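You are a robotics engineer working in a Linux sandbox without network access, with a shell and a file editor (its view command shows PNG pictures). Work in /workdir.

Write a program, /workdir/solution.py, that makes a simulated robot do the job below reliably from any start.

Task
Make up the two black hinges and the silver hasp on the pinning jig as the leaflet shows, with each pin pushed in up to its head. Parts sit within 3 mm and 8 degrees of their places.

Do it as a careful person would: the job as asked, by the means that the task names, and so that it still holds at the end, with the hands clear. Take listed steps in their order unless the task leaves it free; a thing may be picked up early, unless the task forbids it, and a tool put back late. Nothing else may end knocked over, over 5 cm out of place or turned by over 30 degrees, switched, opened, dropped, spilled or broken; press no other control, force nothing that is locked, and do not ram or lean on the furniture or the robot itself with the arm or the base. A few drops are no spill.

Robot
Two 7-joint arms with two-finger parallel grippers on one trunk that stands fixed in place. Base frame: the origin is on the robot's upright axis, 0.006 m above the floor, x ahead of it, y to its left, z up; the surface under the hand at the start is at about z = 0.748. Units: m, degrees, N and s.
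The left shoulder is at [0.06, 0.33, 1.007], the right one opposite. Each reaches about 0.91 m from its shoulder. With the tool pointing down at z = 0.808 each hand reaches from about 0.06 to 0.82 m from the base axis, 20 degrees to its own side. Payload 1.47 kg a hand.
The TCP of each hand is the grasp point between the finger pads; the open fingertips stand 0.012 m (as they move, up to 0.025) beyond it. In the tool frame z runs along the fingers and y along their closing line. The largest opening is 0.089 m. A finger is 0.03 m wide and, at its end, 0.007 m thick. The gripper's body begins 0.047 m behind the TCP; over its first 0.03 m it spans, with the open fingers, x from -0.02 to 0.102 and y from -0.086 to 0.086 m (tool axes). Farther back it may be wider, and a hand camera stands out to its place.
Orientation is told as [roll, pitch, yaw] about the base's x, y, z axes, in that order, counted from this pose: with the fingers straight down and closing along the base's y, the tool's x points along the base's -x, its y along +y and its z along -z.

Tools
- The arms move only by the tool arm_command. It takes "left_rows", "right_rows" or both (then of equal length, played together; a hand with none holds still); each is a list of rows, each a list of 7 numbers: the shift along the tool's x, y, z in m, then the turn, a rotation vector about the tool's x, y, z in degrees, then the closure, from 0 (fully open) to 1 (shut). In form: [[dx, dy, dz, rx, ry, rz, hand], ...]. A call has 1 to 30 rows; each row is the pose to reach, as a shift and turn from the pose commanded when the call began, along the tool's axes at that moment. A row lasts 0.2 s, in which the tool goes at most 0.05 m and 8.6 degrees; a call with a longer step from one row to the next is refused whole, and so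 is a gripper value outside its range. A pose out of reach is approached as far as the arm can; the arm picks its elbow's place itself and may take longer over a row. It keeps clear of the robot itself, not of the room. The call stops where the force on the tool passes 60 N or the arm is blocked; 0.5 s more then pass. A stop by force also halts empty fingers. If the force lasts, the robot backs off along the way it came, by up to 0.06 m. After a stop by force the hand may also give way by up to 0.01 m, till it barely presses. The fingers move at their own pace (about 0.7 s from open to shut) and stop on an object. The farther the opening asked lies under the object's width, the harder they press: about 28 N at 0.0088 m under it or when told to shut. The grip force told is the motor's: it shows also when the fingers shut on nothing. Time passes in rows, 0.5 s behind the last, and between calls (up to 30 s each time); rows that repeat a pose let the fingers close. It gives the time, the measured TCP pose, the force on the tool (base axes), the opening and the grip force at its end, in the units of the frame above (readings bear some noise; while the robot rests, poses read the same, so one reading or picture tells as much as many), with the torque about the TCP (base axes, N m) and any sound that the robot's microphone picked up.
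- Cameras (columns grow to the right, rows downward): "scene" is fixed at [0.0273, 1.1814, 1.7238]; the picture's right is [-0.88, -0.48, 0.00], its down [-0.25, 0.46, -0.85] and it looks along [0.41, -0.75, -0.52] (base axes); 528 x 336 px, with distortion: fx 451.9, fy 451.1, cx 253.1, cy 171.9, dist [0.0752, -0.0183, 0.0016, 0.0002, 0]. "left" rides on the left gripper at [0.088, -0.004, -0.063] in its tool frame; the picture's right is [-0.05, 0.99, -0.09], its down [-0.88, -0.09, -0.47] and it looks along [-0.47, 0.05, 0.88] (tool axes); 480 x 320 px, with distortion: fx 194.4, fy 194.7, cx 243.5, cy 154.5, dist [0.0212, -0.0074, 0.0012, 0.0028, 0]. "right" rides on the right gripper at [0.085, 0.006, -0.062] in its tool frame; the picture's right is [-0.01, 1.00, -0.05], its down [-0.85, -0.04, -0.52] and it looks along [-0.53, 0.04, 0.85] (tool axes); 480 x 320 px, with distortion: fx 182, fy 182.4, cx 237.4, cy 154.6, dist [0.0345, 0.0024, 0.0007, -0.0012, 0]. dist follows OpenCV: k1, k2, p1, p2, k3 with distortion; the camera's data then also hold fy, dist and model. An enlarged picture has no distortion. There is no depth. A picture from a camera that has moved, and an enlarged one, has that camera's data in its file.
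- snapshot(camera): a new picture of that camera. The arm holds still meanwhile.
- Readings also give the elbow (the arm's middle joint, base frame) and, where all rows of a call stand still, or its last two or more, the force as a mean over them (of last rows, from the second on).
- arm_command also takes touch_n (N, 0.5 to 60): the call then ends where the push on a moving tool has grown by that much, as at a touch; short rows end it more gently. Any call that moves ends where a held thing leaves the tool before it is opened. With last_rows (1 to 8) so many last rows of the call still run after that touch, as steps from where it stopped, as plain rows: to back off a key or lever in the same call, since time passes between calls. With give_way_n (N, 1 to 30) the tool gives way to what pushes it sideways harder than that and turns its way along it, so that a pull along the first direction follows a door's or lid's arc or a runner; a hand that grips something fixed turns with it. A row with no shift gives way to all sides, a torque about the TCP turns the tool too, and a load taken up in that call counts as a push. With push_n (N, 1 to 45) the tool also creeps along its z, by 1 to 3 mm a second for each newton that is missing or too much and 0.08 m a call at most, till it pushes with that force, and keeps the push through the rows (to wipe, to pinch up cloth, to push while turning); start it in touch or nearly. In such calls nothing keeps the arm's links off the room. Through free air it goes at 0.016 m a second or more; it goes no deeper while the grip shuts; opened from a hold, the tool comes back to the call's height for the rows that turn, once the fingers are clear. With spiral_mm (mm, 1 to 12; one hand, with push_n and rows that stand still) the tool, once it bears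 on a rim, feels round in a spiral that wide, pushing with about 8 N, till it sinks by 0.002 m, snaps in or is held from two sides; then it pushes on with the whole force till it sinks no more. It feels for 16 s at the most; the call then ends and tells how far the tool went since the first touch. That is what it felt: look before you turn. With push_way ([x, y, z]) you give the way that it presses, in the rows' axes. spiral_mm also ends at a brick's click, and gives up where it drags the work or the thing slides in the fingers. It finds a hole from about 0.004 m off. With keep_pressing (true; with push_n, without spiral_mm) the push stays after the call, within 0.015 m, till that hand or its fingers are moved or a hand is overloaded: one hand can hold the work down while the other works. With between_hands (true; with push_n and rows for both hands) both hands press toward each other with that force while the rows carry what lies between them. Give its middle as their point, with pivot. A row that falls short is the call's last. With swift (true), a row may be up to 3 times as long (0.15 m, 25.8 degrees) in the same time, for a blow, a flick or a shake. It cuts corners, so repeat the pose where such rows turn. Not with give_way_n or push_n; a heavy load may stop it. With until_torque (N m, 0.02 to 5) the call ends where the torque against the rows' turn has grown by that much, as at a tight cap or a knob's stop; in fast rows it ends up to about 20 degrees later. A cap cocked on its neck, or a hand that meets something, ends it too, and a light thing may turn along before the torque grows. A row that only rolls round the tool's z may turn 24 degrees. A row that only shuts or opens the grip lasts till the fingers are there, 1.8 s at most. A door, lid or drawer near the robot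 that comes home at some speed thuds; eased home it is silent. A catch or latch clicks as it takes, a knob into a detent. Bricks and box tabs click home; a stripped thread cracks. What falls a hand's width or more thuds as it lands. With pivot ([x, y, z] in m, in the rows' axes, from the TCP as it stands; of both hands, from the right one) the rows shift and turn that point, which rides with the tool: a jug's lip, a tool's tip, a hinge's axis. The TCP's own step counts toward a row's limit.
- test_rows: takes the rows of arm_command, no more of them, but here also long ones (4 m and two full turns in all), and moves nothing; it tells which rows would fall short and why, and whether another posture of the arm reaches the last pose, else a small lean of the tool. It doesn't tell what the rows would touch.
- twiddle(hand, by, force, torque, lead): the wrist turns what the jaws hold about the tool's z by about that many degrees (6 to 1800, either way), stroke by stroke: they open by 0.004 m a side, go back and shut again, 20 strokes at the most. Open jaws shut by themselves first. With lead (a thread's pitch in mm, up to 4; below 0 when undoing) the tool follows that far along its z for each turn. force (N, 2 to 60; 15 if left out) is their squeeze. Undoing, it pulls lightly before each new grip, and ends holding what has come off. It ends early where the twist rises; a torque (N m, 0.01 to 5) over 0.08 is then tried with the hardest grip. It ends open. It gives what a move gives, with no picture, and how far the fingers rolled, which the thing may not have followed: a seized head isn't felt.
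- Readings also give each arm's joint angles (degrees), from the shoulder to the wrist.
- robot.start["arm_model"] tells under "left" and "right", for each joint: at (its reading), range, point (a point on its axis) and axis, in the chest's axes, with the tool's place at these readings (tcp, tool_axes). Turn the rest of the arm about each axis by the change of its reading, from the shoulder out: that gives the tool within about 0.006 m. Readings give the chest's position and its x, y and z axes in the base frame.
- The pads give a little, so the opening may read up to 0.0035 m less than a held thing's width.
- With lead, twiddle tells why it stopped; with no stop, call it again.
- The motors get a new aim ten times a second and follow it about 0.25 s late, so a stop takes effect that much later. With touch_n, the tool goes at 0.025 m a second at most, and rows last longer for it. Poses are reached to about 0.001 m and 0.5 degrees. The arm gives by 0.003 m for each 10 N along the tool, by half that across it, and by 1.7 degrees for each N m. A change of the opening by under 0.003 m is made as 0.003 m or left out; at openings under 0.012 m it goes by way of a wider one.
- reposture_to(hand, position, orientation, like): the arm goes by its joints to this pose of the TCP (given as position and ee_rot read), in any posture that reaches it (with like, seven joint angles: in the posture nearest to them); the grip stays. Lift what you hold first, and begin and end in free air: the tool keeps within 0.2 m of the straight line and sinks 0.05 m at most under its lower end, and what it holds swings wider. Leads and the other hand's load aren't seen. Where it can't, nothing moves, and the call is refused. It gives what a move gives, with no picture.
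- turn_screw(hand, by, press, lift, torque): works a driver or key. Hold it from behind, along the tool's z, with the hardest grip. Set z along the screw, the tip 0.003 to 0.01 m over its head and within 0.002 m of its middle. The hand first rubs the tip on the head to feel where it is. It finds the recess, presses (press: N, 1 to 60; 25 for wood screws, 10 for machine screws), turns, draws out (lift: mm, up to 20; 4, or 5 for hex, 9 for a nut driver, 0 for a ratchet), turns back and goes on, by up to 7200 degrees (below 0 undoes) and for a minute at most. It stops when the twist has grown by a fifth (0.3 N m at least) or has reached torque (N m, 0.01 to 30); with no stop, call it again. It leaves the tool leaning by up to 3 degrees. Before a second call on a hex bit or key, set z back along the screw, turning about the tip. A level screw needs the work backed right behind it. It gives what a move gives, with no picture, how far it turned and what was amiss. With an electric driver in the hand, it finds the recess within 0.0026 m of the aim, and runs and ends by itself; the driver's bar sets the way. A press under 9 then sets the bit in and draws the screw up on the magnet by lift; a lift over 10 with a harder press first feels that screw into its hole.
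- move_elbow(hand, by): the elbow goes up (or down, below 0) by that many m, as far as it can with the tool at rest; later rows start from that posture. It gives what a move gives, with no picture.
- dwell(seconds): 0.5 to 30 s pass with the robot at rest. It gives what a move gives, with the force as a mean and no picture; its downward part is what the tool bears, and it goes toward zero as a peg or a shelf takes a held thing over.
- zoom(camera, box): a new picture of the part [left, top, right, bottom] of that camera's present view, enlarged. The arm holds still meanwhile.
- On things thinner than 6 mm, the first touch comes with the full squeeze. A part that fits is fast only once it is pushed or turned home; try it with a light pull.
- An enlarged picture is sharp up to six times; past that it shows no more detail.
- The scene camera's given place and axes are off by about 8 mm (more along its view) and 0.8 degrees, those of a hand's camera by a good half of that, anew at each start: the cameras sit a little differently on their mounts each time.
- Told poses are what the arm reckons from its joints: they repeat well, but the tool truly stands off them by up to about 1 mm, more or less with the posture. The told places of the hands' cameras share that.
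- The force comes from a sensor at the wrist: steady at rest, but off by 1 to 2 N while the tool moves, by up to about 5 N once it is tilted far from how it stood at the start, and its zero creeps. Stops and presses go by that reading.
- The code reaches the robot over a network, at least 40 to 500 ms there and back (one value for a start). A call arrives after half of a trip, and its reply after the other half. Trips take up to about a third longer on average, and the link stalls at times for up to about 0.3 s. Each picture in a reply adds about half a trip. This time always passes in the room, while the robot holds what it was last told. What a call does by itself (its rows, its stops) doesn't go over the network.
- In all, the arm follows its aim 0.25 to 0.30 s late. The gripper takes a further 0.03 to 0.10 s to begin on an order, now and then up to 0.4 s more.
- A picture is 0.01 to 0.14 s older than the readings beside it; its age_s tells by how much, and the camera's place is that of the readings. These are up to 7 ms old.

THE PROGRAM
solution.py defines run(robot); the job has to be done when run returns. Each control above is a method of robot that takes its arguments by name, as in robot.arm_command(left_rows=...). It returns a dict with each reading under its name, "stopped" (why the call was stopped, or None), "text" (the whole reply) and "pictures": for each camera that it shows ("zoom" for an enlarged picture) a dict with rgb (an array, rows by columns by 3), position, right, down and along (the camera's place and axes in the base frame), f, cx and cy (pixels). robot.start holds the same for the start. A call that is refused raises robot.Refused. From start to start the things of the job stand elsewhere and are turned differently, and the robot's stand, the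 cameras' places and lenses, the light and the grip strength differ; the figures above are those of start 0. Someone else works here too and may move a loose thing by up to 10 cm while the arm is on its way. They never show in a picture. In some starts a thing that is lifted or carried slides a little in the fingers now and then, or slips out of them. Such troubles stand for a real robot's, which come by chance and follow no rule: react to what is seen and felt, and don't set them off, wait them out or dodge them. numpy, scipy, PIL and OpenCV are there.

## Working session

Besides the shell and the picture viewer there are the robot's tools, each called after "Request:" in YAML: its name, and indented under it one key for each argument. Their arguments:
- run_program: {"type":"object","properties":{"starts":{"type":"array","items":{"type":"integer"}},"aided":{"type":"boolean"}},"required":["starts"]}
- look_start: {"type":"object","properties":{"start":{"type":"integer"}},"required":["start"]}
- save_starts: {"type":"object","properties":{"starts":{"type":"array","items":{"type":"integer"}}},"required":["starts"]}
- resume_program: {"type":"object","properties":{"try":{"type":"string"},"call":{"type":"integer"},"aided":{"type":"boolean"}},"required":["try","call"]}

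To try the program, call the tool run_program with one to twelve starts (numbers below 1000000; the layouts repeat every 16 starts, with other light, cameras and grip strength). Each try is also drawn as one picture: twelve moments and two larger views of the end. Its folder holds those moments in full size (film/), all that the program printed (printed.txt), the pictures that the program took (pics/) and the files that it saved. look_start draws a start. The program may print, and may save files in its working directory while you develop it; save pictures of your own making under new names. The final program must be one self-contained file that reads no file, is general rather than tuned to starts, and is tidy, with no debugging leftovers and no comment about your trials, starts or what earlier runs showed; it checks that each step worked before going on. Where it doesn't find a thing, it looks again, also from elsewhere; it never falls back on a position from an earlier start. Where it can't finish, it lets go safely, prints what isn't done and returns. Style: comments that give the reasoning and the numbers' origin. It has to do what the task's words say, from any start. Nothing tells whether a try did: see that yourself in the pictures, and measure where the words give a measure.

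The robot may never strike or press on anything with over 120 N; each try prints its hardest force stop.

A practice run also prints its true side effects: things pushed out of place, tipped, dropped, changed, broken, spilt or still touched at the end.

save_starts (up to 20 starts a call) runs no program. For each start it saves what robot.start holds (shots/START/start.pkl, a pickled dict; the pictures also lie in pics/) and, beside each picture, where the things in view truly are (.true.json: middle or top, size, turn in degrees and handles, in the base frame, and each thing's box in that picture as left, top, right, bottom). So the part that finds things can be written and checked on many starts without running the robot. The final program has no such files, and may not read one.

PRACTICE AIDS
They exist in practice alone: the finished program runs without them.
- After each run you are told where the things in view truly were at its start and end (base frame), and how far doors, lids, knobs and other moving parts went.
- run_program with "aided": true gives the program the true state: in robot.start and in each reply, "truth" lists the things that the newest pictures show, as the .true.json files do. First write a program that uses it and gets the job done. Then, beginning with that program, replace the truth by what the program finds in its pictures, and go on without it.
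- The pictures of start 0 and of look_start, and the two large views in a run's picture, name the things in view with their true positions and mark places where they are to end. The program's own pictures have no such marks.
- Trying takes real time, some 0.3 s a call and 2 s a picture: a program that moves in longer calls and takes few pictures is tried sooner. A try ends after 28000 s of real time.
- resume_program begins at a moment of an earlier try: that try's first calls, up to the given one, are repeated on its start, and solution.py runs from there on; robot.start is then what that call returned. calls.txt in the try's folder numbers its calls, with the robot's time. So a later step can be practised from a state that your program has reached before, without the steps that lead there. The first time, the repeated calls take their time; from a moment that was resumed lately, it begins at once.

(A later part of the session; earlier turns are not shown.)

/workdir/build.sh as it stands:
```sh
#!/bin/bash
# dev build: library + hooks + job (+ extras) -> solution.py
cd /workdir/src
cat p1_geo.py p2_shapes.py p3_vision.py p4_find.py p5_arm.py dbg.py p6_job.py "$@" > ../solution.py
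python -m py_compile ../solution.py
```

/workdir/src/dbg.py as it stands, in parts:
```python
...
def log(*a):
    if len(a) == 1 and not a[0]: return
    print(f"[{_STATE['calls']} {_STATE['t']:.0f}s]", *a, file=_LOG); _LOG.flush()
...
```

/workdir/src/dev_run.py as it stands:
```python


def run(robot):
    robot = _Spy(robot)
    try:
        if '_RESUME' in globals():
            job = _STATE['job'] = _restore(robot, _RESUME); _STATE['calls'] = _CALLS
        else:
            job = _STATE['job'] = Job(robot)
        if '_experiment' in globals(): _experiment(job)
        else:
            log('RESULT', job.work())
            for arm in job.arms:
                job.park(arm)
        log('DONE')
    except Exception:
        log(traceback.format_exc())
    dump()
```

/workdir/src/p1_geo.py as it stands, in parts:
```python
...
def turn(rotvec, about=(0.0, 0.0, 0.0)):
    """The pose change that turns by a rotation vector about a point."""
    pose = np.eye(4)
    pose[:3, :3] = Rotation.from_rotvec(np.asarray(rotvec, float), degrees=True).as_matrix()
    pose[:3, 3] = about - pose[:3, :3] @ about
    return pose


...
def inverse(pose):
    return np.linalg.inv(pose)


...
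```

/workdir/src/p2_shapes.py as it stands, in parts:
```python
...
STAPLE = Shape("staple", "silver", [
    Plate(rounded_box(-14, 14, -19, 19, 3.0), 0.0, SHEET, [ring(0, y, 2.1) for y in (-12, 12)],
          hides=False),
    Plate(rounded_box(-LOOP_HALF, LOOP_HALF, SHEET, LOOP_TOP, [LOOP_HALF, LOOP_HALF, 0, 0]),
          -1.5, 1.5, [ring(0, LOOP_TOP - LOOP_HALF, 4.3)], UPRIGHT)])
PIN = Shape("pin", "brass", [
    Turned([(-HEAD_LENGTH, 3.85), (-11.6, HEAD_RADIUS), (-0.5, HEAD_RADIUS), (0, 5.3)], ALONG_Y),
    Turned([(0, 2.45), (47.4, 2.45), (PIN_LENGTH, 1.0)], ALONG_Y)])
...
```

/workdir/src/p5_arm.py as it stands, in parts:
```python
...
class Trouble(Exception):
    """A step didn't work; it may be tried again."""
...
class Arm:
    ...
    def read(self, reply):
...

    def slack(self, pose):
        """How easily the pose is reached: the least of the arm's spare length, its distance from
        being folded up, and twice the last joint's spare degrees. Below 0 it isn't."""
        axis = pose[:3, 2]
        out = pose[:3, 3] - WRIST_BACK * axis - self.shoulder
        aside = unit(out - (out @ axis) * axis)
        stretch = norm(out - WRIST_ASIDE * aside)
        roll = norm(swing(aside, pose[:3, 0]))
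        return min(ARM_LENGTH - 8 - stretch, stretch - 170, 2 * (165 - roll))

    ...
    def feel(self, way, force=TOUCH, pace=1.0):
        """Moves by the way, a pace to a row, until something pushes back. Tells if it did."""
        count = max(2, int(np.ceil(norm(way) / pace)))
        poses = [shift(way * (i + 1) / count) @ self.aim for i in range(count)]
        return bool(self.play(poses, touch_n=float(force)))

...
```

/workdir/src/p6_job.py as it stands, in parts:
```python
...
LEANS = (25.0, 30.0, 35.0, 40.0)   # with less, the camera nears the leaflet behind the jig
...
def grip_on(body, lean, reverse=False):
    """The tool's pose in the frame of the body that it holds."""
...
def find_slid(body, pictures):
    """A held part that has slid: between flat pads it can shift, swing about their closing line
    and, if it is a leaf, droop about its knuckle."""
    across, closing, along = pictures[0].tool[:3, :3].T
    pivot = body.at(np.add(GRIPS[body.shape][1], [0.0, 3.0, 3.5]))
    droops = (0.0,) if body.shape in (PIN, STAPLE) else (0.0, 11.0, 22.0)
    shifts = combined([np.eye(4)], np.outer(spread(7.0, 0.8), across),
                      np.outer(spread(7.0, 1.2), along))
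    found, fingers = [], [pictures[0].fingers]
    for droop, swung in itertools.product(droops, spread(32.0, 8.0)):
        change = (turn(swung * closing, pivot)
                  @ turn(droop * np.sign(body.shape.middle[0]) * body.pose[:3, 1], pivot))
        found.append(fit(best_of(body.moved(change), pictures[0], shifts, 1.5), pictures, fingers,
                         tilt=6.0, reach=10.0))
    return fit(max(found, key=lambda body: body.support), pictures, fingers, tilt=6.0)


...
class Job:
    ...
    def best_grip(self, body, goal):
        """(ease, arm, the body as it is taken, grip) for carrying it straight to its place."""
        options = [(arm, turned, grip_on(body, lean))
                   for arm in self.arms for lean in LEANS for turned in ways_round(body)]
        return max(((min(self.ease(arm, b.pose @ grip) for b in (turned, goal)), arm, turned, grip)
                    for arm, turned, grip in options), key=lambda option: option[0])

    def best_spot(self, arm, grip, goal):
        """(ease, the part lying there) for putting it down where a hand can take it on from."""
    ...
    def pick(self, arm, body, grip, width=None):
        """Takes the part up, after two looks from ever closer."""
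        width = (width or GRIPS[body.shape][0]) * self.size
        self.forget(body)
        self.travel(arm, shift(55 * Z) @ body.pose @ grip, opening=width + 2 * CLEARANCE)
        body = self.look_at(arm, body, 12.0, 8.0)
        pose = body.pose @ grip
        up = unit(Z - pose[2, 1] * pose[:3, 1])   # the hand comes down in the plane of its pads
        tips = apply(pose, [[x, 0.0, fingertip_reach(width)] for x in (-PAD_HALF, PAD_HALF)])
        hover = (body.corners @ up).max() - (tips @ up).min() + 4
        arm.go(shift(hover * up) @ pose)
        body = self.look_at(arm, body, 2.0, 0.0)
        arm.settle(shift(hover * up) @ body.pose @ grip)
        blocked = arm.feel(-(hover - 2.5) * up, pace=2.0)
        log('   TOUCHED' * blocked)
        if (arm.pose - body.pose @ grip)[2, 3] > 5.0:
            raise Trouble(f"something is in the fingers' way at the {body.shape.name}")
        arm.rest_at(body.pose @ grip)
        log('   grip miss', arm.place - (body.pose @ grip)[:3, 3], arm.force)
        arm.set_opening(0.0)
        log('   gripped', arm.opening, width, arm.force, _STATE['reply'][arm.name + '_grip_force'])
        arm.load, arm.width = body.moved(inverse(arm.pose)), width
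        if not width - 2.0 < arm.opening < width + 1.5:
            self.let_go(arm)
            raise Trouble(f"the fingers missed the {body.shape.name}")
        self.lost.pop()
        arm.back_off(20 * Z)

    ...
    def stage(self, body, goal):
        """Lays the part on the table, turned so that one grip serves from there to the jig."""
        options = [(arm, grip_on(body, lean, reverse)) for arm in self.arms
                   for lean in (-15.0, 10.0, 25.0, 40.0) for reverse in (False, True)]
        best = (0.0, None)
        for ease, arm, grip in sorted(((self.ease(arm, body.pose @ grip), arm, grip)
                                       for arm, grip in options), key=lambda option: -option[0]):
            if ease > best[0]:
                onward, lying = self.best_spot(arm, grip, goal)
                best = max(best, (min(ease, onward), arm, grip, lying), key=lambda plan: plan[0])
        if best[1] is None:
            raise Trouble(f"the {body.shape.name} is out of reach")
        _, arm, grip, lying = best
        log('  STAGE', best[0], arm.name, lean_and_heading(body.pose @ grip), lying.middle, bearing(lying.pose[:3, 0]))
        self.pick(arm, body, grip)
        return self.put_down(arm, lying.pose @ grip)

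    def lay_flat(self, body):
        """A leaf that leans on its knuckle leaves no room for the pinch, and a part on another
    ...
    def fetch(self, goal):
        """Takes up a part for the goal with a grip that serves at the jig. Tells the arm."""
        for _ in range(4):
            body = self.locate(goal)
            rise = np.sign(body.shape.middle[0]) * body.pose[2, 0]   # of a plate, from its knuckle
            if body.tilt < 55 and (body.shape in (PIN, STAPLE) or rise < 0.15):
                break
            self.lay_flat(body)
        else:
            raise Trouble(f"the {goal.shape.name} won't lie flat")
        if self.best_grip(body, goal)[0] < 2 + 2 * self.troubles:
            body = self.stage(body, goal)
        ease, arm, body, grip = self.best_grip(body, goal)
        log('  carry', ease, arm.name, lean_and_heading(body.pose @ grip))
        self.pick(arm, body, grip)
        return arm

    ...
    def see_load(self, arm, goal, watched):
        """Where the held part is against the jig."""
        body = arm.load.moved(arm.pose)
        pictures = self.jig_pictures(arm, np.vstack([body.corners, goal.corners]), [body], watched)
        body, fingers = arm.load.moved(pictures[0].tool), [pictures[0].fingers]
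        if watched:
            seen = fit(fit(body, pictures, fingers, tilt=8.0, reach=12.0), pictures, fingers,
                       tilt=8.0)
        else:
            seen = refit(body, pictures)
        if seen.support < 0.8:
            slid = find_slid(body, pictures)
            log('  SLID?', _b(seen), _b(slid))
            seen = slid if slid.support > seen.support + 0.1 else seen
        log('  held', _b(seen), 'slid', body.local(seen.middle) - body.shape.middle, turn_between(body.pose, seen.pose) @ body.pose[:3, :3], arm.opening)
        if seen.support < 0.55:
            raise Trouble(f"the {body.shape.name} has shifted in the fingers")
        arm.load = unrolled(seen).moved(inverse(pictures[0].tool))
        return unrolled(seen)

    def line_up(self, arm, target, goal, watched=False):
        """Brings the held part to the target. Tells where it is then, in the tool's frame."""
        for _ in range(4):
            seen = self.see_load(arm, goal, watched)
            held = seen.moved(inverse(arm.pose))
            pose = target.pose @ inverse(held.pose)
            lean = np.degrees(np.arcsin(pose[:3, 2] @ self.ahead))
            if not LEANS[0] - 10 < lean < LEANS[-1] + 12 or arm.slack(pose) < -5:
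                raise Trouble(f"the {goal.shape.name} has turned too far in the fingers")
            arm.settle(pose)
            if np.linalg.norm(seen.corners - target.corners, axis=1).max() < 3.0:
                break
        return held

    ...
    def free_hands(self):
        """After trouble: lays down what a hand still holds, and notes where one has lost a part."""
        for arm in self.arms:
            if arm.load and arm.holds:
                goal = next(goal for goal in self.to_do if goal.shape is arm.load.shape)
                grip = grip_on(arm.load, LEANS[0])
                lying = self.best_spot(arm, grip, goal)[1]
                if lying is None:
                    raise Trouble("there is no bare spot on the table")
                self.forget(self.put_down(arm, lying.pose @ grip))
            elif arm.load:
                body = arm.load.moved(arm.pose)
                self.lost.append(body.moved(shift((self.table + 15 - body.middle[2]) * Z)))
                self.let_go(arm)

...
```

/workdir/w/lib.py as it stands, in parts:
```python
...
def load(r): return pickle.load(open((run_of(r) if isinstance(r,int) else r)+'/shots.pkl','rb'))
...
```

```bash
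cd /workdir && f(){ awk -v a=$2 -v b=$3 '{n=substr($1,2)+0; if(n>=a&&n<=b)print}' runs/026_start$1/log.txt | grep -v "  jig\| push " | sed -E 's/  +/ /g; s/np.float64//; s/array//' | cut -c1-170; }; f 35 92 104; echo; f 35 138 190; echo; f 35 445 460; echo; f 32 440 490
```

```text
[92 169s] found outer hinge leaf [752.1 208.3 705.2] yaw -101.9 tilt 0.0 sup 0.96 | err [ 1.1 -0.7 3.2] yaw -102.0 tilt 0 outer hinge leaf [735.1 127.9 705.5] yaw -101.9 
[92 169s] part outer hinge leaf [735.1 127.9 705.5] yaw -101.9 tilt 0.0 sup 0.93 | err [ 1.1 -0.1 3.5] yaw -102.0 tilt 0
[92 169s] carry 25.20600069987318 left (([ -6.17, -29.36, 0. ]), (-11.858844413948507))
[93 176s] at left [713.1 114.1 785.7] [ 25.1 41.8 -7. 102. 1.8 6.8 7.6] [ 274.9 236. 1190.9]
[94 176s] look outer hinge leaf [735. 128.2 701.8] yaw -101.9 tilt 0.0 sup 0.98 | err [ 1. 0.2 -0.2] yaw -102.0 tilt 0
[96 178s] look outer hinge leaf [734.7 127.8 702.7] yaw -101.9 tilt 0.0 sup 0.94 | err [ 0.7 -0.2 0.7] yaw -102.0 tilt 0
[101 186s] grip miss [ 0.06 -0.3 -0.17] [-0.2 -0.1 0. ]
[102 188s] gripped 10.8 10.729335410927167 [ 0. 0. -0.1] 28.4
[103 190s] TEXT stopped in row 4 (left hand): the held thing left the tool; the commanded pose is now the measured one
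[103 190s] TROUBLE the left arm was stopped: stopped in row 4 (left hand): the held thing left the tool; the commanded pose is now the measured one
[103 190s] STEP 1 outer hinge leaf None

[139 251s] at right [ 656.1 -173.6 783.6] [ 12.3 32. 1.7 116.6 -9.3 6.6 9.5] [ 255. -286.1 1227.8]
[140 251s] look inner hinge leaf [ 650.4 -156.2 704.1] yaw 102.9 tilt 0.0 sup 0.94 | err [ 0.4 -0.2 0.1] yaw 103.0 tilt 0
[142 254s] look inner hinge leaf [ 650.7 -156.2 704.1] yaw 103.0 tilt 0.0 sup 0.95 | err [ 0.7 -0.2 0.1] yaw 103.0 tilt 0
[146 261s] grip miss [-0.24 0.02 0.94] [ 0.9 -0.1 2.2]
[147 262s] gripped 10.8 10.729335410927167 [0.3 0.1 3.6] 28.4
[149 266s] TEXT stopped in row 3 (right hand): the held thing left the tool; the commanded pose is now the measured one
[149 266s] SLID inner hinge leaf [ 0.46 -1.1 -48.3 ] tilt 0 dyaw 0 h 74 open 0.0
[149 266s] TROUBLE the right arm was stopped: stopped in row 3 (right hand): the held thing left the tool; the commanded pose is now the measured one
[149 266s] STEP 2 inner hinge leaf None
[154 275s] at left [ 592.8 -104.8 851.1] [ 32.6 34. 6.7 102.4 -10.9 14.1 7.4] [ 231.3 213.1 1220.8]
[156 278s] at left [ 549. -158.4 851. ] [ 43.1 34.4 1.7 101.2 -13.4 15. 16.8] [ 211. 186.1 1218.8]
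[157 278s] found inner hinge leaf [ 652.3 -156.9 705.8] yaw 103.0 tilt 0.0 sup 0.98 | err [ 0.3 -0.9 1.8] yaw 103.0 tilt 0 inner hinge leaf [634.9 -87.4 705.4] yaw 102.9 
[157 278s] part inner hinge leaf [ 652.3 -156.9 705.8] yaw 103.0 tilt 0.0 sup 0.98 | err [ 0.3 -0.9 1.8] yaw 103.0 tilt 0
[157 278s] STAGE 18.825623856460087 right (([ 5.63, -24.36, 0. ]), (13.004955426428534)) [492. -44. 683.29] -105.00000000000001
[161 289s] at right [ 658.3 -174.2 784. ] [ 12.7 32.1 1.2 116.1 -8.1 7.1 8.7] [ 255. -285. 1227.2]
[162 289s] look inner hinge leaf [ 651.6 -155.8 703.3] yaw 103.2 tilt 0.0 sup 0.95 | err [-0.4 0.2 -0.7] yaw 103.0 tilt 0
[164 292s] look inner hinge leaf [ 652.2 -156.1 704.3] yaw 103.1 tilt 0.0 sup 0.93 | err [ 0.2 -0.1 0.3] yaw 103.0 tilt 0
[170 301s] grip miss [0.15 0.49 1.08] [ 0.9 -0.1 1.7]
[171 302s] gripped 10.8 10.729335410927167 [0.3 0. 3.3] 27.9
[177 316s] at right [494.9 -27.1 732.8] [ -7.8 56.6 46.2 92.4 -22.2 64.2 -122.4] [ 327.2 -328.8 1138. ]
[179 320s] put down [0.29 0.17 1.14] [ 0.3 -0.1 0.5]
[181 324s] carry 19.13056418099804 left (([ -9.16, -33.47, 0. ]), (-15.146917277929367))
[182 326s] ELBOW right 15 [-22.8, 36.1, 58.9, 107.2, -12.0, 70.3, -124.0]
[185 335s] at left [492.9 -24. 763.4] [ 81.5 41. -50.7 121.6 -77. -13.2 112.8] [ 132. 121. 1206.]
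[186 335s] look inner hinge leaf [492.4 -44.6 683. ] yaw -105.2 tilt 0.3 sup 0.99 | err [ 0.4 -0.6 -0. ] yaw -105.0 tilt 0
[188 338s] look inner hinge leaf [492.7 -42.4 683.9] yaw -105.4 tilt 0.3 sup 0.04
[188 338s] TROUBLE the inner hinge leaf isn't where it was
[188 338s] STEP 2 inner hinge leaf None
[190 342s] at left [435.7 12.2 842.1] [ 16.7 7.4 16.4 145.5 -38.8 -3.2 30.9] [ 139.7 291. 1291. ]

[449 762s] grip miss [ 0.24 -0.06 0.14] [0.2 0.4 0. ]
[450 764s] gripped 11.2 10.917569365504836 [0.3 0.3 0. ] 27.9
[452 767s] TUCK right [-22.1 20.8 18.4 140.1 -4.2 -4. -11.8] -27.0076433902413
[453 768s] -> [-22.2 20.8 18.5 140.1 -4.2 -4. -11.8] -27.0076433902413
[454 770s] TUCK right [-25.9 20.6 29.1 141. -7.3 0. -17.6] -27.70076038843291
[455 771s] -> [-18.9 19.5 25.5 140.6 13.1 0.2 -34.2] -11.643744340283035
[456 773s] TUCK right [-20.5 20.9 34. 139.9 10.4 3.5 -40.4] -9.196148938383203
[457 775s] -> [ -8.6 19.1 25.1 138.3 31.9 5.1 -57.2] 14.425422904987897
[458 777s] TEXT stopped in row 4 (right hand): the held thing left the tool; the commanded pose is now the measured one
[458 777s] SLID pin [-14.83 9.44 -62.81] tilt 103 dyaw -10 h 75 open 0.0
[458 777s] TROUBLE the right arm was stopped: stopped in row 4 (right hand): the held thing left the tool; the commanded pose is now the measured one
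[458 777s] STEP 6 pin None
[459 778s] SLID pin [-1.07 2.84 -7.9 ] tilt 86 dyaw 31 h 75 open 20.9

[440 574s] at left [638.2 268. 939.6] [ 7.4 7.1 -1.2 125.6 1.7 17.3 -2.3] [ 147.7 319.9 1291.1]
[442 575s] at left [629.9 197.7 940.1] [ 14.9 7.8 -1.8 124.5 -9.6 18.1 14.9] [ 149. 308.1 1290.1]
[443 575s] found outer hasp leaf [730.5 251.8 775.5] yaw -135.8 tilt 0.0 sup 0.96 | err [-0.5 -1.2 -0.5] yaw -136.0 tilt 0
[443 575s] part outer hasp leaf [730.5 251.8 775.5] yaw -135.8 tilt 0.0 sup 0.96 | err [-0.5 -1.2 -0.5] yaw -136.0 tilt 0
[443 575s] STAGE 19.420510983292953 left (([-10.76, -10.45, 0. ]), (134.18422073131197)) [492. -76. 753.54] 75.0
[446 585s] at left [717.1 236.6 846.7] [ 18.2 38.1 -16.1 88.2 27.3 46.1 122.9] [ 274. 275.1 1206. ]
[447 585s] look outer hasp leaf [730.4 252.8 776.3] yaw -135.6 tilt 0.0 sup 0.95 | err [-0.6 -0.2 0.3] yaw -136.0 tilt 0
[449 588s] look outer hasp leaf [730.3 252.8 776. ] yaw -135.6 tilt 0.0 sup 0.96 | err [-0.7 -0.2 0. ] yaw -136.0 tilt 0
[452 592s] TOUCHED
[452 592s] TROUBLE something is in the fingers' way at the outer hasp leaf
[452 592s] STEP 7 outer hasp leaf None
[455 600s] at left [638.5 268.9 939.3] [ 5.5 7.2 0.5 125.6 1.4 17.3 -2. ] [ 148. 321.2 1291.1]
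[457 601s] at left [629.5 199.5 939.4] [ 12.9 7.7 0.1 124.7 -9.7 18.1 14.7] [ 149.1 310.1 1290. ]
[458 601s] found outer hasp leaf [731.1 252. 774.5] yaw -135.8 tilt 0.0 sup 0.95 | err [ 0.1 -1. -1.5] yaw -136.0 tilt 0
[458 601s] part outer hasp leaf [731.1 252. 774.5] yaw -135.8 tilt 0.0 sup 0.95 | err [ 0.1 -1. -1.5] yaw -136.0 tilt 0
[458 601s] STAGE 19.41808895780322 left (([-10.76, -10.45, 0. ]), (134.1836195092184)) [492. -76. 753.54] 75.0
[461 612s] at left [716.9 237.9 846.1] [ 17.1 37.9 -14.8 88.4 26.4 45.9 123.2] [ 273.9 277.9 1207.1]
[462 612s] look outer hasp leaf [730.7 252.8 776.4] yaw -135.6 tilt 0.0 sup 0.94 | err [-0.3 -0.2 0.4] yaw -136.0 tilt 0
[464 613s] look outer hasp leaf [730.5 252.7 776.1] yaw -135.6 tilt 0.0 sup 0.94 | err [-0.5 -0.3 0.1] yaw -136.0 tilt 0
[468 619s] TOUCHED
[468 619s] TROUBLE something is in the fingers' way at the outer hasp leaf
[468 619s] STEP 7 outer hasp leaf None
[471 626s] at left [638.2 268.7 938.6] [ 4. 7.2 2. 125.9 0.7 16.7 -1.3] [ 148.1 322. 1290.9]
[473 628s] at left [630.5 199.2 938.6] [ 11.6 7.9 1.3 124.7 -10.8 17.6 15.7] [ 150. 310. 1289.9]
[474 628s] found outer hasp leaf [731. 251.8 776.1] yaw -135.8 tilt 0.0 sup 0.95 | err [ 0. -1.2 0.1] yaw -136.0 tilt 0
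[474 628s] part outer hasp leaf [731. 251.8 776.1] yaw -135.8 tilt 0.0 sup 0.95 | err [ 0. -1.2 0.1] yaw -136.0 tilt 0
[474 628s] STAGE 16.927120172014103 left (([-7.17, -6.97, 0. ]), (-45.79927614375642)) [492. 84. 753.54] -75.00000000000003
[476 635s] at left [708.6 246.4 854. ] [ -3.7 37.1 11.8 86.8 -0.8 49. -40.1] [ 277.9 333.1 1210. ]
[477 635s] look outer hasp leaf [731.1 251.9 776. ] yaw -135.6 tilt 0.0 sup 0.85 | err [ 0.1 -1.1 -0. ] yaw -136.0 tilt 0
[479 637s] look outer hasp leaf [730.9 252.1 776. ] yaw -135.7 tilt 0.0 sup 0.84 | err [-0.1 -0.9 -0. ] yaw -136.0 tilt 0
[482 641s] grip miss [0.26 0.47 0.16] [0. 0.1 0.5]
[483 642s] gripped 12.5 12.452669481138333 [0. 0.5 0.5] 27.9
[488 650s] at left [486.4 62.3 801.7] [ 31.2 17.4 2.6 126.7 -17. 30.2 62.9] [ 177. 257. 1271.]
[490 655s] put down [0.28 0.2 0.99] [-0.1 0.4 0.4]
```

```bash
cd /workdir && cat > w/f.sh <<'E'
#!/bin/bash
# f.sh RUNDIR from to [width] [keep-push]
awk -v a=$2 -v b=$3 '{n=substr($1,2)+0; if(n>=a&&n<=b)print}' /workdir/runs/$1/log.txt | grep -v "  jig\|${5:- push }" | sed -E 's/  +/ /g; s/np.float64//g; s/array//g; s/; the commanded.*//' | cut -c1-${4:-170}
E
chmod +x w/f.sh; w/f.sh 026_start36 440 530 150 xxxx | awk 'NR<=32 || !/ push /'; python w/v.py /workdir/runs/026_start35 c186-188 2 1
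```

```text
[440 747s] grip miss [-0.26 -0.36 -0.67] [-0.1 0.3 0.6]
[441 748s] gripped 9.9 9.836658710841666 [0.4 0.3 0.6] 28.0
[445 758s] at right [ 742.8 -199.5 808.8] [-22.6 51.1 42.8 90.7 -62.8 35.3 47.8] [ 307. -393.9 1161.2]
[446 758s] held outer hasp leaf [ 756.4 -183. 784.7] yaw -88.1 tilt 5.7 sup 0.91 | err [0.4 1. 0.7] yaw -88.0 tilt 5 slid [ 0.49 -0.32 0.99] [ 5.79 -0
[448 760s] held outer hasp leaf [ 756.5 -183. 775.5] yaw -87.9 tilt 0.2 sup 0.92 | err [0.5 1. 0.5] yaw -88.0 tilt 0 slid [-0.03 0.01 0.02] [-0. -0. 0
[451 767s] seat [ 0.29 0.4 -0.2 ] [0.2 0. 0.8]
[455 772s] placed outer hasp leaf [ 757.2 -182.2 766.2] yaw -87.8 tilt 0.0 sup 0.78 | err [0.2 0.8 0.2] yaw -88.0 tilt 0 [-0.45 0.41 0.07] [ 0. -0. 0.
[455 772s] STEP 8 hasp strap None
[457 778s] at right [ 479.8 -416. 921.1] [-138.7 31.6 122.2 152.3 -60.2 25.7 42.5] [ -8.1 -448.9 1271. ]
[459 780s] at right [ 493.6 -347.8 921.5] [-134.3 25.7 129.4 151.1 -58.4 25.4 53.3] [ 21.1 -427.9 1285.9]
[460 780s] found hasp strap [ 547.6 -425.1 759.3] yaw -106.6 tilt 0.0 sup 0.91 | err [-0.4 -0.1 0.3] yaw -107.0 tilt 0
[460 780s] part hasp strap [ 547.6 -425.1 759.3] yaw -106.6 tilt 0.0 sup 0.91 | err [-0.4 -0.1 0.3] yaw -107.0 tilt 0
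[460 780s] carry 30.438520827378696 right (([ -7.15, -23.96, 0. ]), (-16.61891260818456))
[461 787s] at right [ 560.6 -388.9 840. ] [-137.8 -12. 134.8 141.1 16.6 6.6 -0.1] [ 157. -292. 1286.]
[462 787s] look hasp strap [ 548.2 -424.9 759. ] yaw -106.7 tilt 0.0 sup 0.95 | err [0.2 0.1 0. ] yaw -107.0 tilt 0
[464 791s] look hasp strap [ 547.7 -424.9 758.7] yaw -106.8 tilt 0.0 sup 0.99 | err [-0.3 0.1 -0.3] yaw -107.0 tilt 0
[467 796s] grip miss [-0.36 0.37 0.83] [0.6 0.8 2.3]
[468 798s] gripped 9.9 9.836658710841666 [0.3 0.3 3.3] 28.2
[472 806s] at right [ 758.1 -198.6 824.4] [-144.9 -46.3 151.1 89.1 31.3 27.1 -8.9] [ 274. -211. 1176.]
[473 806s] held hasp strap [ 757.9 -236.7 798.1] yaw -88.0 tilt 0.4 sup 0.98 | err [-0.1 0.3 0.1] yaw -88.0 tilt 0 slid [0.63 0.05 0.1 ] [ 0. 0. -0.04
[478 812s] held hasp strap [ 759. -236.1 789.2] yaw -88.1 tilt 0.3 sup 0.97 | err [0. 0.9 0.2] yaw -88.0 tilt 0 slid [-0.04 0.03 -0. ] [-0. 0. 0.02] 9
[483 825s] seat [ 0.09 0.17 -0.3 ] [0.3 0. 0.7]
[487 830s] placed outer hasp leaf [ 756.9 -182.6 766.2] yaw -88.0 tilt 0.0 sup 0.92 | err [-0.1 0.4 0.2] yaw -88.0 tilt 0 [-0.03 -0.05 0.01] [ 0. 0. -
[487 830s] placed hasp strap [ 759.3 -236.2 766.1] yaw -87.6 tilt 0.0 sup 0.96 | err [0.3 0.8 0.1] yaw -88.0 tilt 0 [-0.15 0.18 -0.05] [0. 0. 0.31]
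[487 830s] STEP 9 pin None
[489 834s] at right [539.6 -82.9 918.3] [-104.7 -3.4 132.7 135.8 8.2 11.9 -6.1] [ 111. -288. 1297.1]
[491 837s] at right [508. -20.9 918.4] [-102.2 -4.3 137. 134.5 -6.3 12.6 14.2] [ 108. -279. 1296.1]
[492 837s] found pin [597.8 -48.6 755.5] yaw -113.6 tilt 0.0 sup 0.95 | err [-0.2 0.4 -0.5] yaw -114.0 tilt 90
[492 837s] part pin [597.8 -48.6 755.5] yaw -113.6 tilt 0.0 sup 0.95 | err [-0.2 0.4 -0.5] yaw -114.0 tilt 90
[492 837s] carry 19.051585574484175 right (([-10.02, -22.9 , 0. ]), (-23.62437447600386))
[493 844s] at right [575.4 -37.7 834.8] [-100.3 -36.7 131. 111.9 8.6 30.5 56.8] [ 135.2 -138. 1221. ]
[494 844s] look pin [598. -49. 756.5] yaw -113.6 tilt 0.0 sup 0.97 | err [-0. -0. 0.5] yaw -114.0 tilt 90
[496 846s] look pin [597.7 -49.5 756.4] yaw -113.6 tilt 0.0 sup 0.99 | err [-0.3 -0.5 0.4] yaw -114.0 tilt 90
[500 854s] grip miss [-0.13 -0.15 -0.14] [-0.1 0.2 0.8]
[501 855s] gripped 10.3 10.009231670680993 [0.1 0.1 0.6] 27.7
[505 864s] at right [ 675.3 -201.6 798.6] [-145.2 -34.3 158.4 112.8 23. 11.7 -4.5] [ 240. -228.9 1222. ]
[508 868s] held pin [ 699.9 -199.8 774.5] yaw -87.6 tilt 0.4 sup 0.95 | err [0.9 0.2 0.5] yaw -87.0 tilt 90 slid [-0.62 -0.14 -0.27] [-0.15 -0. 0.73] 
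[512 872s] held pin [ 703.8 -200.1 766.6] yaw -88.4 tilt 0.7 sup 0.94 | err [0.8 0.9 1.6] yaw -88.0 tilt 90 slid [0.1 0.11 1.16] [-0.33 -0. -0.19] 10.
[516 879s] TEXT stopped in row 2 (right hand): the held thing left the tool
[516 879s] SLID pin [ 2.21 -0.6 -27.89] tilt 86 dyaw -3 h 32 open 0.0
[521 884s] gap 42.58 pin [ 709.6 -203. 757.4] yaw -90.0 tilt 21.7 sup 0.50 | err [ 1.6 1. 20.4] yaw -91.0 tilt 86
[522 884s] placed outer hasp leaf [ 756.8 -182.6 766.3] yaw -88.2 tilt 0.0 sup 0.88 | err [-0.2 0.4 0.3] yaw -88.0 tilt 0 [ 0.01 -0.25 0.11] [ 0. -0. 
[522 884s] placed hasp strap [ 758.9 -236.3 766.2] yaw -87.8 tilt 0.0 sup 0.98 | err [-0.1 0.7 0.2] yaw -88.0 tilt 0 [-0.02 -0.01 0.05] [ 0. -0. 0.06]
[522 884s] TROUBLE the pin doesn't sit in its place
[522 884s] STEP 9 pin None
[527 896s] at right [ 669.1 -211.9 819.6] [-152.6 -28.9 166.8 117.7 35.6 5.3 -28.3] [ 230.8 -255. 1239.1]
[530 899s] gap 43.10 pin [ 709.1 -203.3 756.1] yaw -90.3 tilt 19.3 sup 0.38 | err [ 1.1 0.7 19.1] yaw -91.0 tilt 86
```

View /workdir/w/a.png

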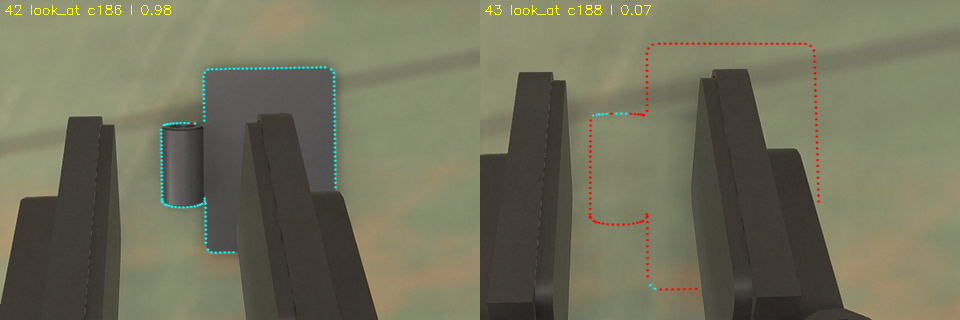

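```bash
cd /workdir && python w/v.py /workdir/runs/026_start32 c124-143 2 1; cat src/p3_vision.py | sed -n 95,255p; cat w/lib.py
```

```text
def direction_index(normals):
    angles = np.arctan2(normals[..., 1], normals[..., 0])
    return np.round(angles * DIRECTIONS / (2 * np.pi)).astype(int) % DIRECTIONS


def visible_edges(body, picture, others=()):
    """The body's edge points that nothing hides: (points, pixels, outward normals there)."""
    if body.shape.name == "fingers":   # each picture has its own opening
        body = Body(picture.fingers.shape, body.pose)
    pixel = picture.pixel_size(body.middle)
    eye, dark = body.local(picture.eye), body.shape.colour == "black"
    pieces = [piece for piece in body.shape.pieces if picture.meets(body.at(piece.hull))]
    found = [piece.edges(eye, 3 * pixel / body.size, dark) for piece in pieces] or [NO_EDGES]
    owner = np.concatenate([np.full(len(p), i) for i, (p, _) in enumerate(found)])
    points, tangents = (np.vstack(part) for part in zip(*found))
    pixels = picture.project(body.at(points))
    run = picture.project(body.at(points + 0.1 * tangents)) - pixels
    keep, margin = picture.holds(pixels), 2.0 + 0.5 / pixel
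    if body.shape.name != "fingers":
        keep[keep] = picture.clearance[tuple(pixels[keep, ::-1].astype(int).T)] > margin
    for i, piece in enumerate(pieces):
        if piece.hides:
            keep &= (owner == i) | ~picture.covered(pixels, body.at(piece.hull), 0.5)
    for other in others:
        if picture.meets(other.corners):
            for piece in other.shape.pieces:
                keep &= ~picture.covered(pixels, other.at(piece.hull), margin)
    return body.at(points[keep]), pixels[keep], unit(np.c_[-run[keep, 1], run[keep, 0]])


def nearest_edges(picture, colour, pixels, normals, reach):
    """For each pixel, the way along its normal to the likeliest edge, and that edge's weight."""
    channels = picture.contrast(colour)
    way = np.arange(-reach - 1.0, reach + 1.01, 0.25)
    lines = []
    for aside in (-1.5, 0.0, 1.5):
        start = pixels + aside * np.c_[normals[:, 1], -normals[:, 0]]
        grid = (start[:, None] + way[None, :, None] * normals[:, None]).astype(np.float32)
        values = cv2.remap(channels, grid, None, cv2.INTER_CUBIC, borderMode=cv2.BORDER_REPLICATE)
        lines.append(values.reshape(len(pixels), len(way), -1))
    profile = sum(lines) / 3
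    fall, way = profile[:, :-4] - profile[:, 4:], way[3:-3]
    slope = np.maximum(fall[..., 0], 0) if colour == "brass" else np.linalg.norm(fall, axis=2)
    before, here, after = slope[:, :-2], slope[:, 1:-1], slope[:, 2:]
    crosswise = np.linalg.norm(lines[2] - lines[0], axis=2)[:, 3:-3] / 3
    strength = ((here >= after) & (here > before) & (here > 1.5 * crosswise)) * here ** 2
    strength /= here ** 2 + max(9.0, 0.04 * np.median(here.max(1)) ** 2)
    best = (np.arange(len(pixels)), (strength * np.exp(-0.5 * (way / reach) ** 2)).argmax(1))
    bend = np.minimum(before[best] - 2 * here[best] + after[best], -1e-6)
    between = np.clip(0.125 * (before[best] - after[best]) / bend, -0.125, 0.125)
    return way[best[1]] + between, strength[best]


def best_of(body, picture, changes, step, others=()):
    """The body under that one of the pose changes with which its edges match the picture best."""
    points, _, normals = visible_edges(body, picture, others)
    if len(points) < 10:
        return body
    every = max(1, len(points) // 150)
    points, normals = points[::every], normals[::every]
    blur = float(np.clip(0.5 * step / picture.pixel_size(body.middle), 0.6, 3.0))
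    maps = picture.edge_maps(body.shape.colour, blur)
    changes = np.asarray(changes)
    tried = points @ changes[:, :3, :3].transpose(0, 2, 1) + changes[:, None, :3, 3]
    pixels = np.clip(np.round(picture.project(tried)).astype(int), 0, picture.limit)
    scores = maps[direction_index(normals), pixels[..., 1], pixels[..., 0]].mean(1)
    return body.moved(changes[scores.argmax()])


def combined(turns, *shifts):
    """All pose changes that are made up of one of the turns and one shift out of each list."""
    sums = np.zeros((1, 3))
    for options in shifts:
        sums = (sums[:, None] + np.asarray(options)[None]).reshape(-1, 3)
    changes = np.repeat(np.asarray(turns)[:, None], len(sums), axis=1)
    changes[..., :3, 3] += sums
    return changes.reshape(-1, 4, 4)


def search_level(body, picture, reach, yaw, height=0.0, others=()):
    """Tries the body at other places, headings and heights (along the line of sight)."""
    step = max(1.0, picture.pixel_size(body.middle))
    sight = body.middle - picture.eye
    lever = np.linalg.norm(body.corners - body.middle, axis=1).max()
    turns = [turn(a * Z, body.middle) for a in spread(yaw, np.degrees(1.3 * step / lever))]
    changes = combined(turns, np.outer(spread(reach, step), X), np.outer(spread(reach, step), Y),
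                       np.outer(spread(height, step * norm(sight) / lever), sight / sight[2]))
    return best_of(body, picture, changes, step, others)


def edge_equations(body, picture, others, reach):
    """Each edge point's miss (pixels) and weight, and how the miss changes with the body's shift
    (mm), its turn about its middle (degrees), its growth (a fraction) and its glare (pixels):
    a bright face spreads over all its edges, into its holes as well as outwards."""
    points, pixels, normals = visible_edges(body, picture, others)
    if not len(points):
        return np.zeros(0), np.zeros(0), np.zeros((0, 8))
    miss, weight = nearest_edges(picture, body.shape.colour, pixels, normals, reach)
    axes = picture.camera[:3, :3]
    depth = (points - picture.eye) @ axes[:, 2]
    pull = np.c_[picture.f * normals, -((pixels - picture.centre) * normals).sum(1)]
    pull = pull @ axes.T / depth[:, None]
    lever = points - body.middle
    return miss, weight, np.c_[pull, np.radians(np.cross(lever, pull)), (lever * pull).sum(1),
                               np.ones(len(miss))]


def fit(body, pictures, others=(), height=10.0, tilt=0.0, yaw=10.0, grow=0.0, reach=5.0):
    """The body fitted to the pictures' edges, which are sought up to reach pixels away.

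    height (mm), tilt, yaw (degrees) and grow (a fraction) tell how unsure the given body is in
    these respects; 0 keeps them as they are.
    """
    doubt = np.maximum([10.0, 10.0, height, tilt, tilt, yaw, grow, 0.3], 1e-6)
    total, support = np.zeros(8), 0.0
    least = max(1.5, 0.5 / min(picture.pixel_size(body.middle) for picture in pictures))
    for now in np.r_[np.geomspace(max(reach, 1.5 * least), least, 7), least]:
        found = [edge_equations(body, picture, others, now) for picture in pictures]
        miss, weight, slopes = (np.concatenate(part) for part in zip(*found))
        if len(miss) < 20:
            return Body(body.shape, body.pose, body.size, 0.0)
        miss = miss - total[7]
        near = np.maximum(0.9, 0.25 * np.linalg.norm(slopes[:, :3], axis=1))   # pixels, or 0.25 mm
        support = float(np.mean((np.abs(miss) < near) & (weight > 0.3)))
        step = np.zeros(8)
        for _ in range(3):   # misses beyond a third of the reach count less and less
            trust = weight / (1 + ((miss - slopes @ step) / (now / 3)) ** 2) ** 2
            step = np.linalg.solve(slopes.T @ (slopes * trust[:, None]) + np.diag(doubt ** -2),
                                   slopes.T @ (miss * trust) - total / doubt ** 2)
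        total += step
        middle = body.middle
        body = Body(body.shape, turn(step[3:6]) @ body.pose, body.size * (1 + step[6]))
        body = body.moved(shift(middle + step[:3] - body.middle))
    body.support = support
    return body


def refit(body, pictures, others=()):
    """The body fitted to the pictures. One picture tells height and tilt only to about a
    millimetre and three degrees, so they are changed only where that fits clearly better."""
    kept = fit(body, pictures, others, height=0.2)
    free = fit(fit(body, pictures, others, tilt=8.0, reach=12.0), pictures, others, tilt=8.0)
    return free if free.support > kept.support + 0.1 else kept


def true_mount(pictures, mount):
    """Where the camera really sits on the hand, from pictures of the fingers; None if they don't
    show it. The told place is off by about 4 mm, and by more along the view: three times that
    is searched across the view and five times along it."""
    for picture in pictures:
        picture.locate(np.eye(4), mount)
    fingers, (right, down, along) = pictures[0].fingers, mount[:3, :3].T
    for across, deep, step in ((12.0, 20.0, 1.0), (1.5, 4.0, 0.4)):
        changes = combined([np.eye(4)], np.outer(spread(across, step), right),
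                           np.outer(spread(across, step), down),
                           np.outer(spread(deep, 2 * step), along))
        fingers = best_of(fingers, pictures[0], changes, step)
    fingers = fit(fit(fingers, pictures, yaw=0.0, reach=8.0), pictures, tilt=0.05, yaw=0.05)
    return inverse(fingers.pose) @ mount if fingers.support > 0.6 else None


import os,pickle,glob,sys,time
os.environ['OMP_NUM_THREADS']='1'; os.environ['OPENBLAS_NUM_THREADS']='1'
for _f in ('p1_geo','p2_shapes','p3_vision','p4_find','p5_arm'):
    if os.path.exists(f'/workdir/src/{_f}.py'): exec(compile(open(f'/workdir/src/{_f}.py').read(),f'/workdir/src/{_f}.py','exec'))
cv2.setNumThreads(1)
np.set_printoptions(suppress=True,linewidth=200,precision=2)
SIZES=[1.098,1.0745,1.029,0.941,0.862,1.046,0.903,1.033,0.996,1.101,0.998,1.051,0.862,0.983,0.948,1.014]
TABLES=[748,823,827,678,733,733,723,743,823,737,844,840,649,721,705,704]
NAMES={'outer hinge leaf':OUTER,'inner hinge leaf':INNER,'outer hasp leaf':HASP,'slotted hasp strap':STRAP,'trunk staple':STAPLE,'long hinge pin':PIN}
def run_of(n): return sorted(glob.glob(f'/workdir/runs/00[678]_start{n}'))[-1]
def load(r): return pickle.load(open((run_of(r) if isinstance(r,int) else r)+'/shots.pkl','rb'))
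def pic_of(s,mount=None): return Picture(s,s['tool'],s['mount'] if mount is None else mount,s['opening'])
def true_body(t,size):
    sh=NAMES[t['name']]; b=Body(sh,turn(t['yaw']*Z),size)
    return b.moved(shift(1000*np.array(t['centre'])-b.middle))
def draw(pic,bodies,scale=2,others=(),text=None,gamma=0.7):
    im=cv2.resize((255*(pic.rgb/255)**gamma).astype(np.uint8),None,fx=scale,fy=scale,interpolation=cv2.INTER_CUBIC)
    for k,b in enumerate(bodies):
        _,px,_=visible_edges(b,pic,others)
        for p in px: cv2.circle(im,tuple(np.round(((p+0.5)*scale-0.5)*16).astype(int)),12,[(255,0,0),(0,255,255),(255,255,0),(255,0,255)][k%4],-1,cv2.LINE_AA,4)
    if text: cv2.putText(im,text,(4,16),0,0.5,(255,255,0))
    return im
def mont(ims,cols,out='/workdir/w/a.png'):
    h=max(i.shape[0] for i in ims); w=max(i.shape[1] for i in ims)
    M=np.zeros((h*((len(ims)+cols-1)//cols),w*cols,3),np.uint8)
    for k,i in enumerate(ims): M[k//cols*h:k//cols*h+i.shape[0],k%cols*w:k%cols*w+i.shape[1]]=i
    cv2.imwrite(out,M[...,::-1])
def crop(pic,bodies,size=400,margin=1.15,others=(),text=None,gamma=0.8,wide=1.0):
    px=pic.project(bodies[0].corners); c=(px.min(0)+px.max(0))/2; k=size/(np.ptp(px,axis=0)/[wide,1]).max()/margin
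    A=np.array([[k,0,size*wide/2-c[0]*k],[0,k,size/2-c[1]*k]])
    im=cv2.warpAffine((255*(pic.rgb/255)**gamma).astype(np.uint8),A,(int(size*wide),size),flags=cv2.INTER_CUBIC)
    for j,b in enumerate(bodies):
        _,px,nr=visible_edges(b,pic,others)
        if not len(px): continue
        m,w=nearest_edges(pic,b.shape.colour,px,nr,1.5)
        for p,g in zip(px,(np.abs(m)<0.9)&(w>0.3)): cv2.circle(im,tuple(np.round((A@[*p,1])*16).astype(int)),14,[(0,255,255),(255,255,0),(255,0,255)][j%3] if g else (255,0,0),-1,cv2.LINE_AA,4)
    if text: cv2.putText(im,text,(4,16),0,0.5,(255,255,0))
    return im
import re
exec(re.search(r'STEPS = .*?\n\n',open('/workdir/src/p6_job.py').read(),re.S)[0])
SH={s.name:s for s in NAMES.values()}
def composite(k): return Shape('jig','wood',JIG.pieces+[Shifted(q,pl,sh.colour=='black') for sh,pl in STEPS[:k] for q in sh.pieces[:1 if sh is PIN else 9]])
```

View /workdir/w/a.png

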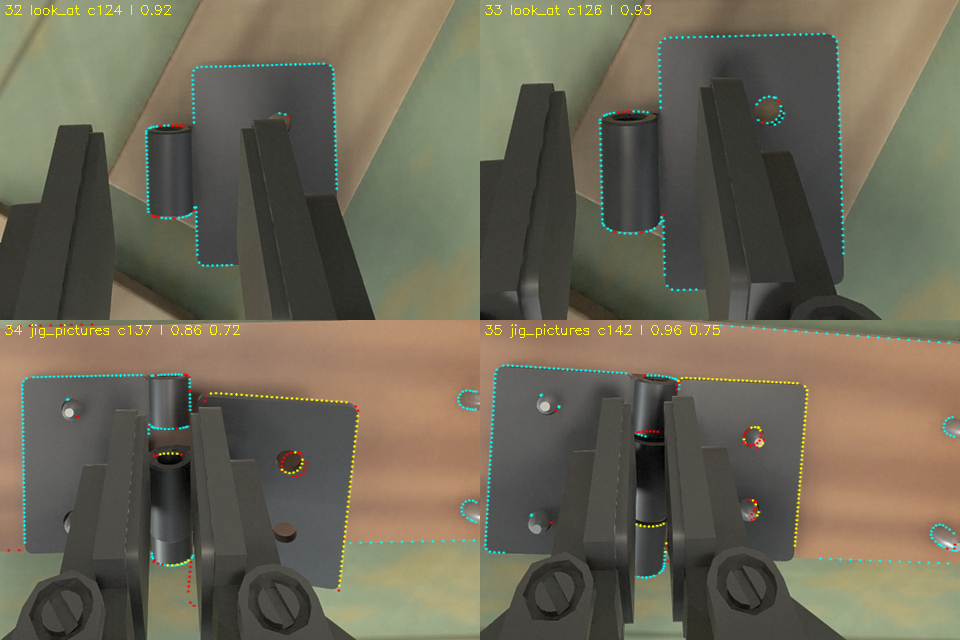

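```bash
cd /workdir && python - <<'P'
import re
p='src/p6_job.py'; s=open(p).read()
def rep(a,b):
    global s
    assert s.count(a)==1,(s.count(a),a)
    s=s.replace(a,b)
rep('''        options = [(arm, grip_on(body, lean, reverse)) for arm in self.arms
                   for lean in (-15.0, 10.0, 25.0, 40.0) for reverse in (False, True)]
''','''        options = [(arm, grip_on(body, lean, reverse) @ turn(half * Z))
                   for arm in self.arms for reverse in (False, True)
                   for lean, half in ((15.0, 180), (10.0, 0), (25.0, 0), (40.0, 0))]
''')
rep('''    droops = (0.0,) if body.shape in (PIN, STAPLE) else (0.0, 11.0, 22.0)
''','''    droops = (0.0,) if body.shape in (PIN, STAPLE) else (0.0, 11.0)
''')
rep('''        self.pick(arm, body, grip)
        return arm
''','''        self.pick(arm, body, grip)
        arm.check_grip()
        return arm
''')
rep('''        """Where the held part is against the jig."""
''','''        """Where the held part is against the jig."""
        arm.check_grip()
''')
rep('''            lean = np.degrees(np.arcsin(pose[:3, 2] @ self.ahead))
            if not LEANS[0] - 10 < lean < LEANS[-1] + 12 or arm.slack(pose) < -5:
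''','''            lean, roll = np.degrees(np.arcsin([pose[:3, 2] @ self.ahead, abs(pose[2, 1])]))
            if not LEANS[0] - 10 < lean < LEANS[-1] + 12 or roll > 12 or arm.slack(pose) < -5:
''')
rep('''                grip = grip_on(arm.load, LEANS[0])
                lying = self.best_spot(arm, grip, goal)[1]
                if lying is None:
''','''                for grip in (inverse(arm.load.pose), grip_on(arm.load, LEANS[0])):
                    ease, lying = self.best_spot(arm, grip, goal)
                    if ease > 0:   # else it has turned too far to be laid down level
                        break
                if lying is None:
''')
rep('''        blocked = arm.feel(-(hover - 2.5) * up, pace=2.0)
        log('   TOUCHED' * blocked)
''','''        arm.feel(-(hover - 2.5) * up, pace=2.0)
        log('   TOUCHED' * bool(arm.stopped))
''')
rep('''        ease, arm, body, grip = self.best_grip(body, goal)
        log('  carry', ease, arm.name,''','''        _, arm, body, grip = self.best_grip(body, goal)
        log('  carry', _, arm.name,''')
open(p,'w').write(s)
p='src/p5_arm.py'; s=open(p).read()
rep('''    def slack(self, pose):''','''    def check_grip(self):
        """The opening shrinks by 7 percent when a knuckle rolls, and by more as it slips out."""
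        if self.opening < 0.955 * self.width:
            raise Trouble(f"the {self.load.shape.name} isn't held squarely")

    def slack(self, pose):''')
open(p,'w').write(s)
P
./build.sh dev_run.py; grep -h gripped runs/026*/log.txt | awk '{printf "%.3f\n",$4/$5}' | sort -n | sed -n '1,5p;$p' | tr '\n' ' '
```

```text
0.923 0.975 0.986 0.992 0.993 1.051 
```

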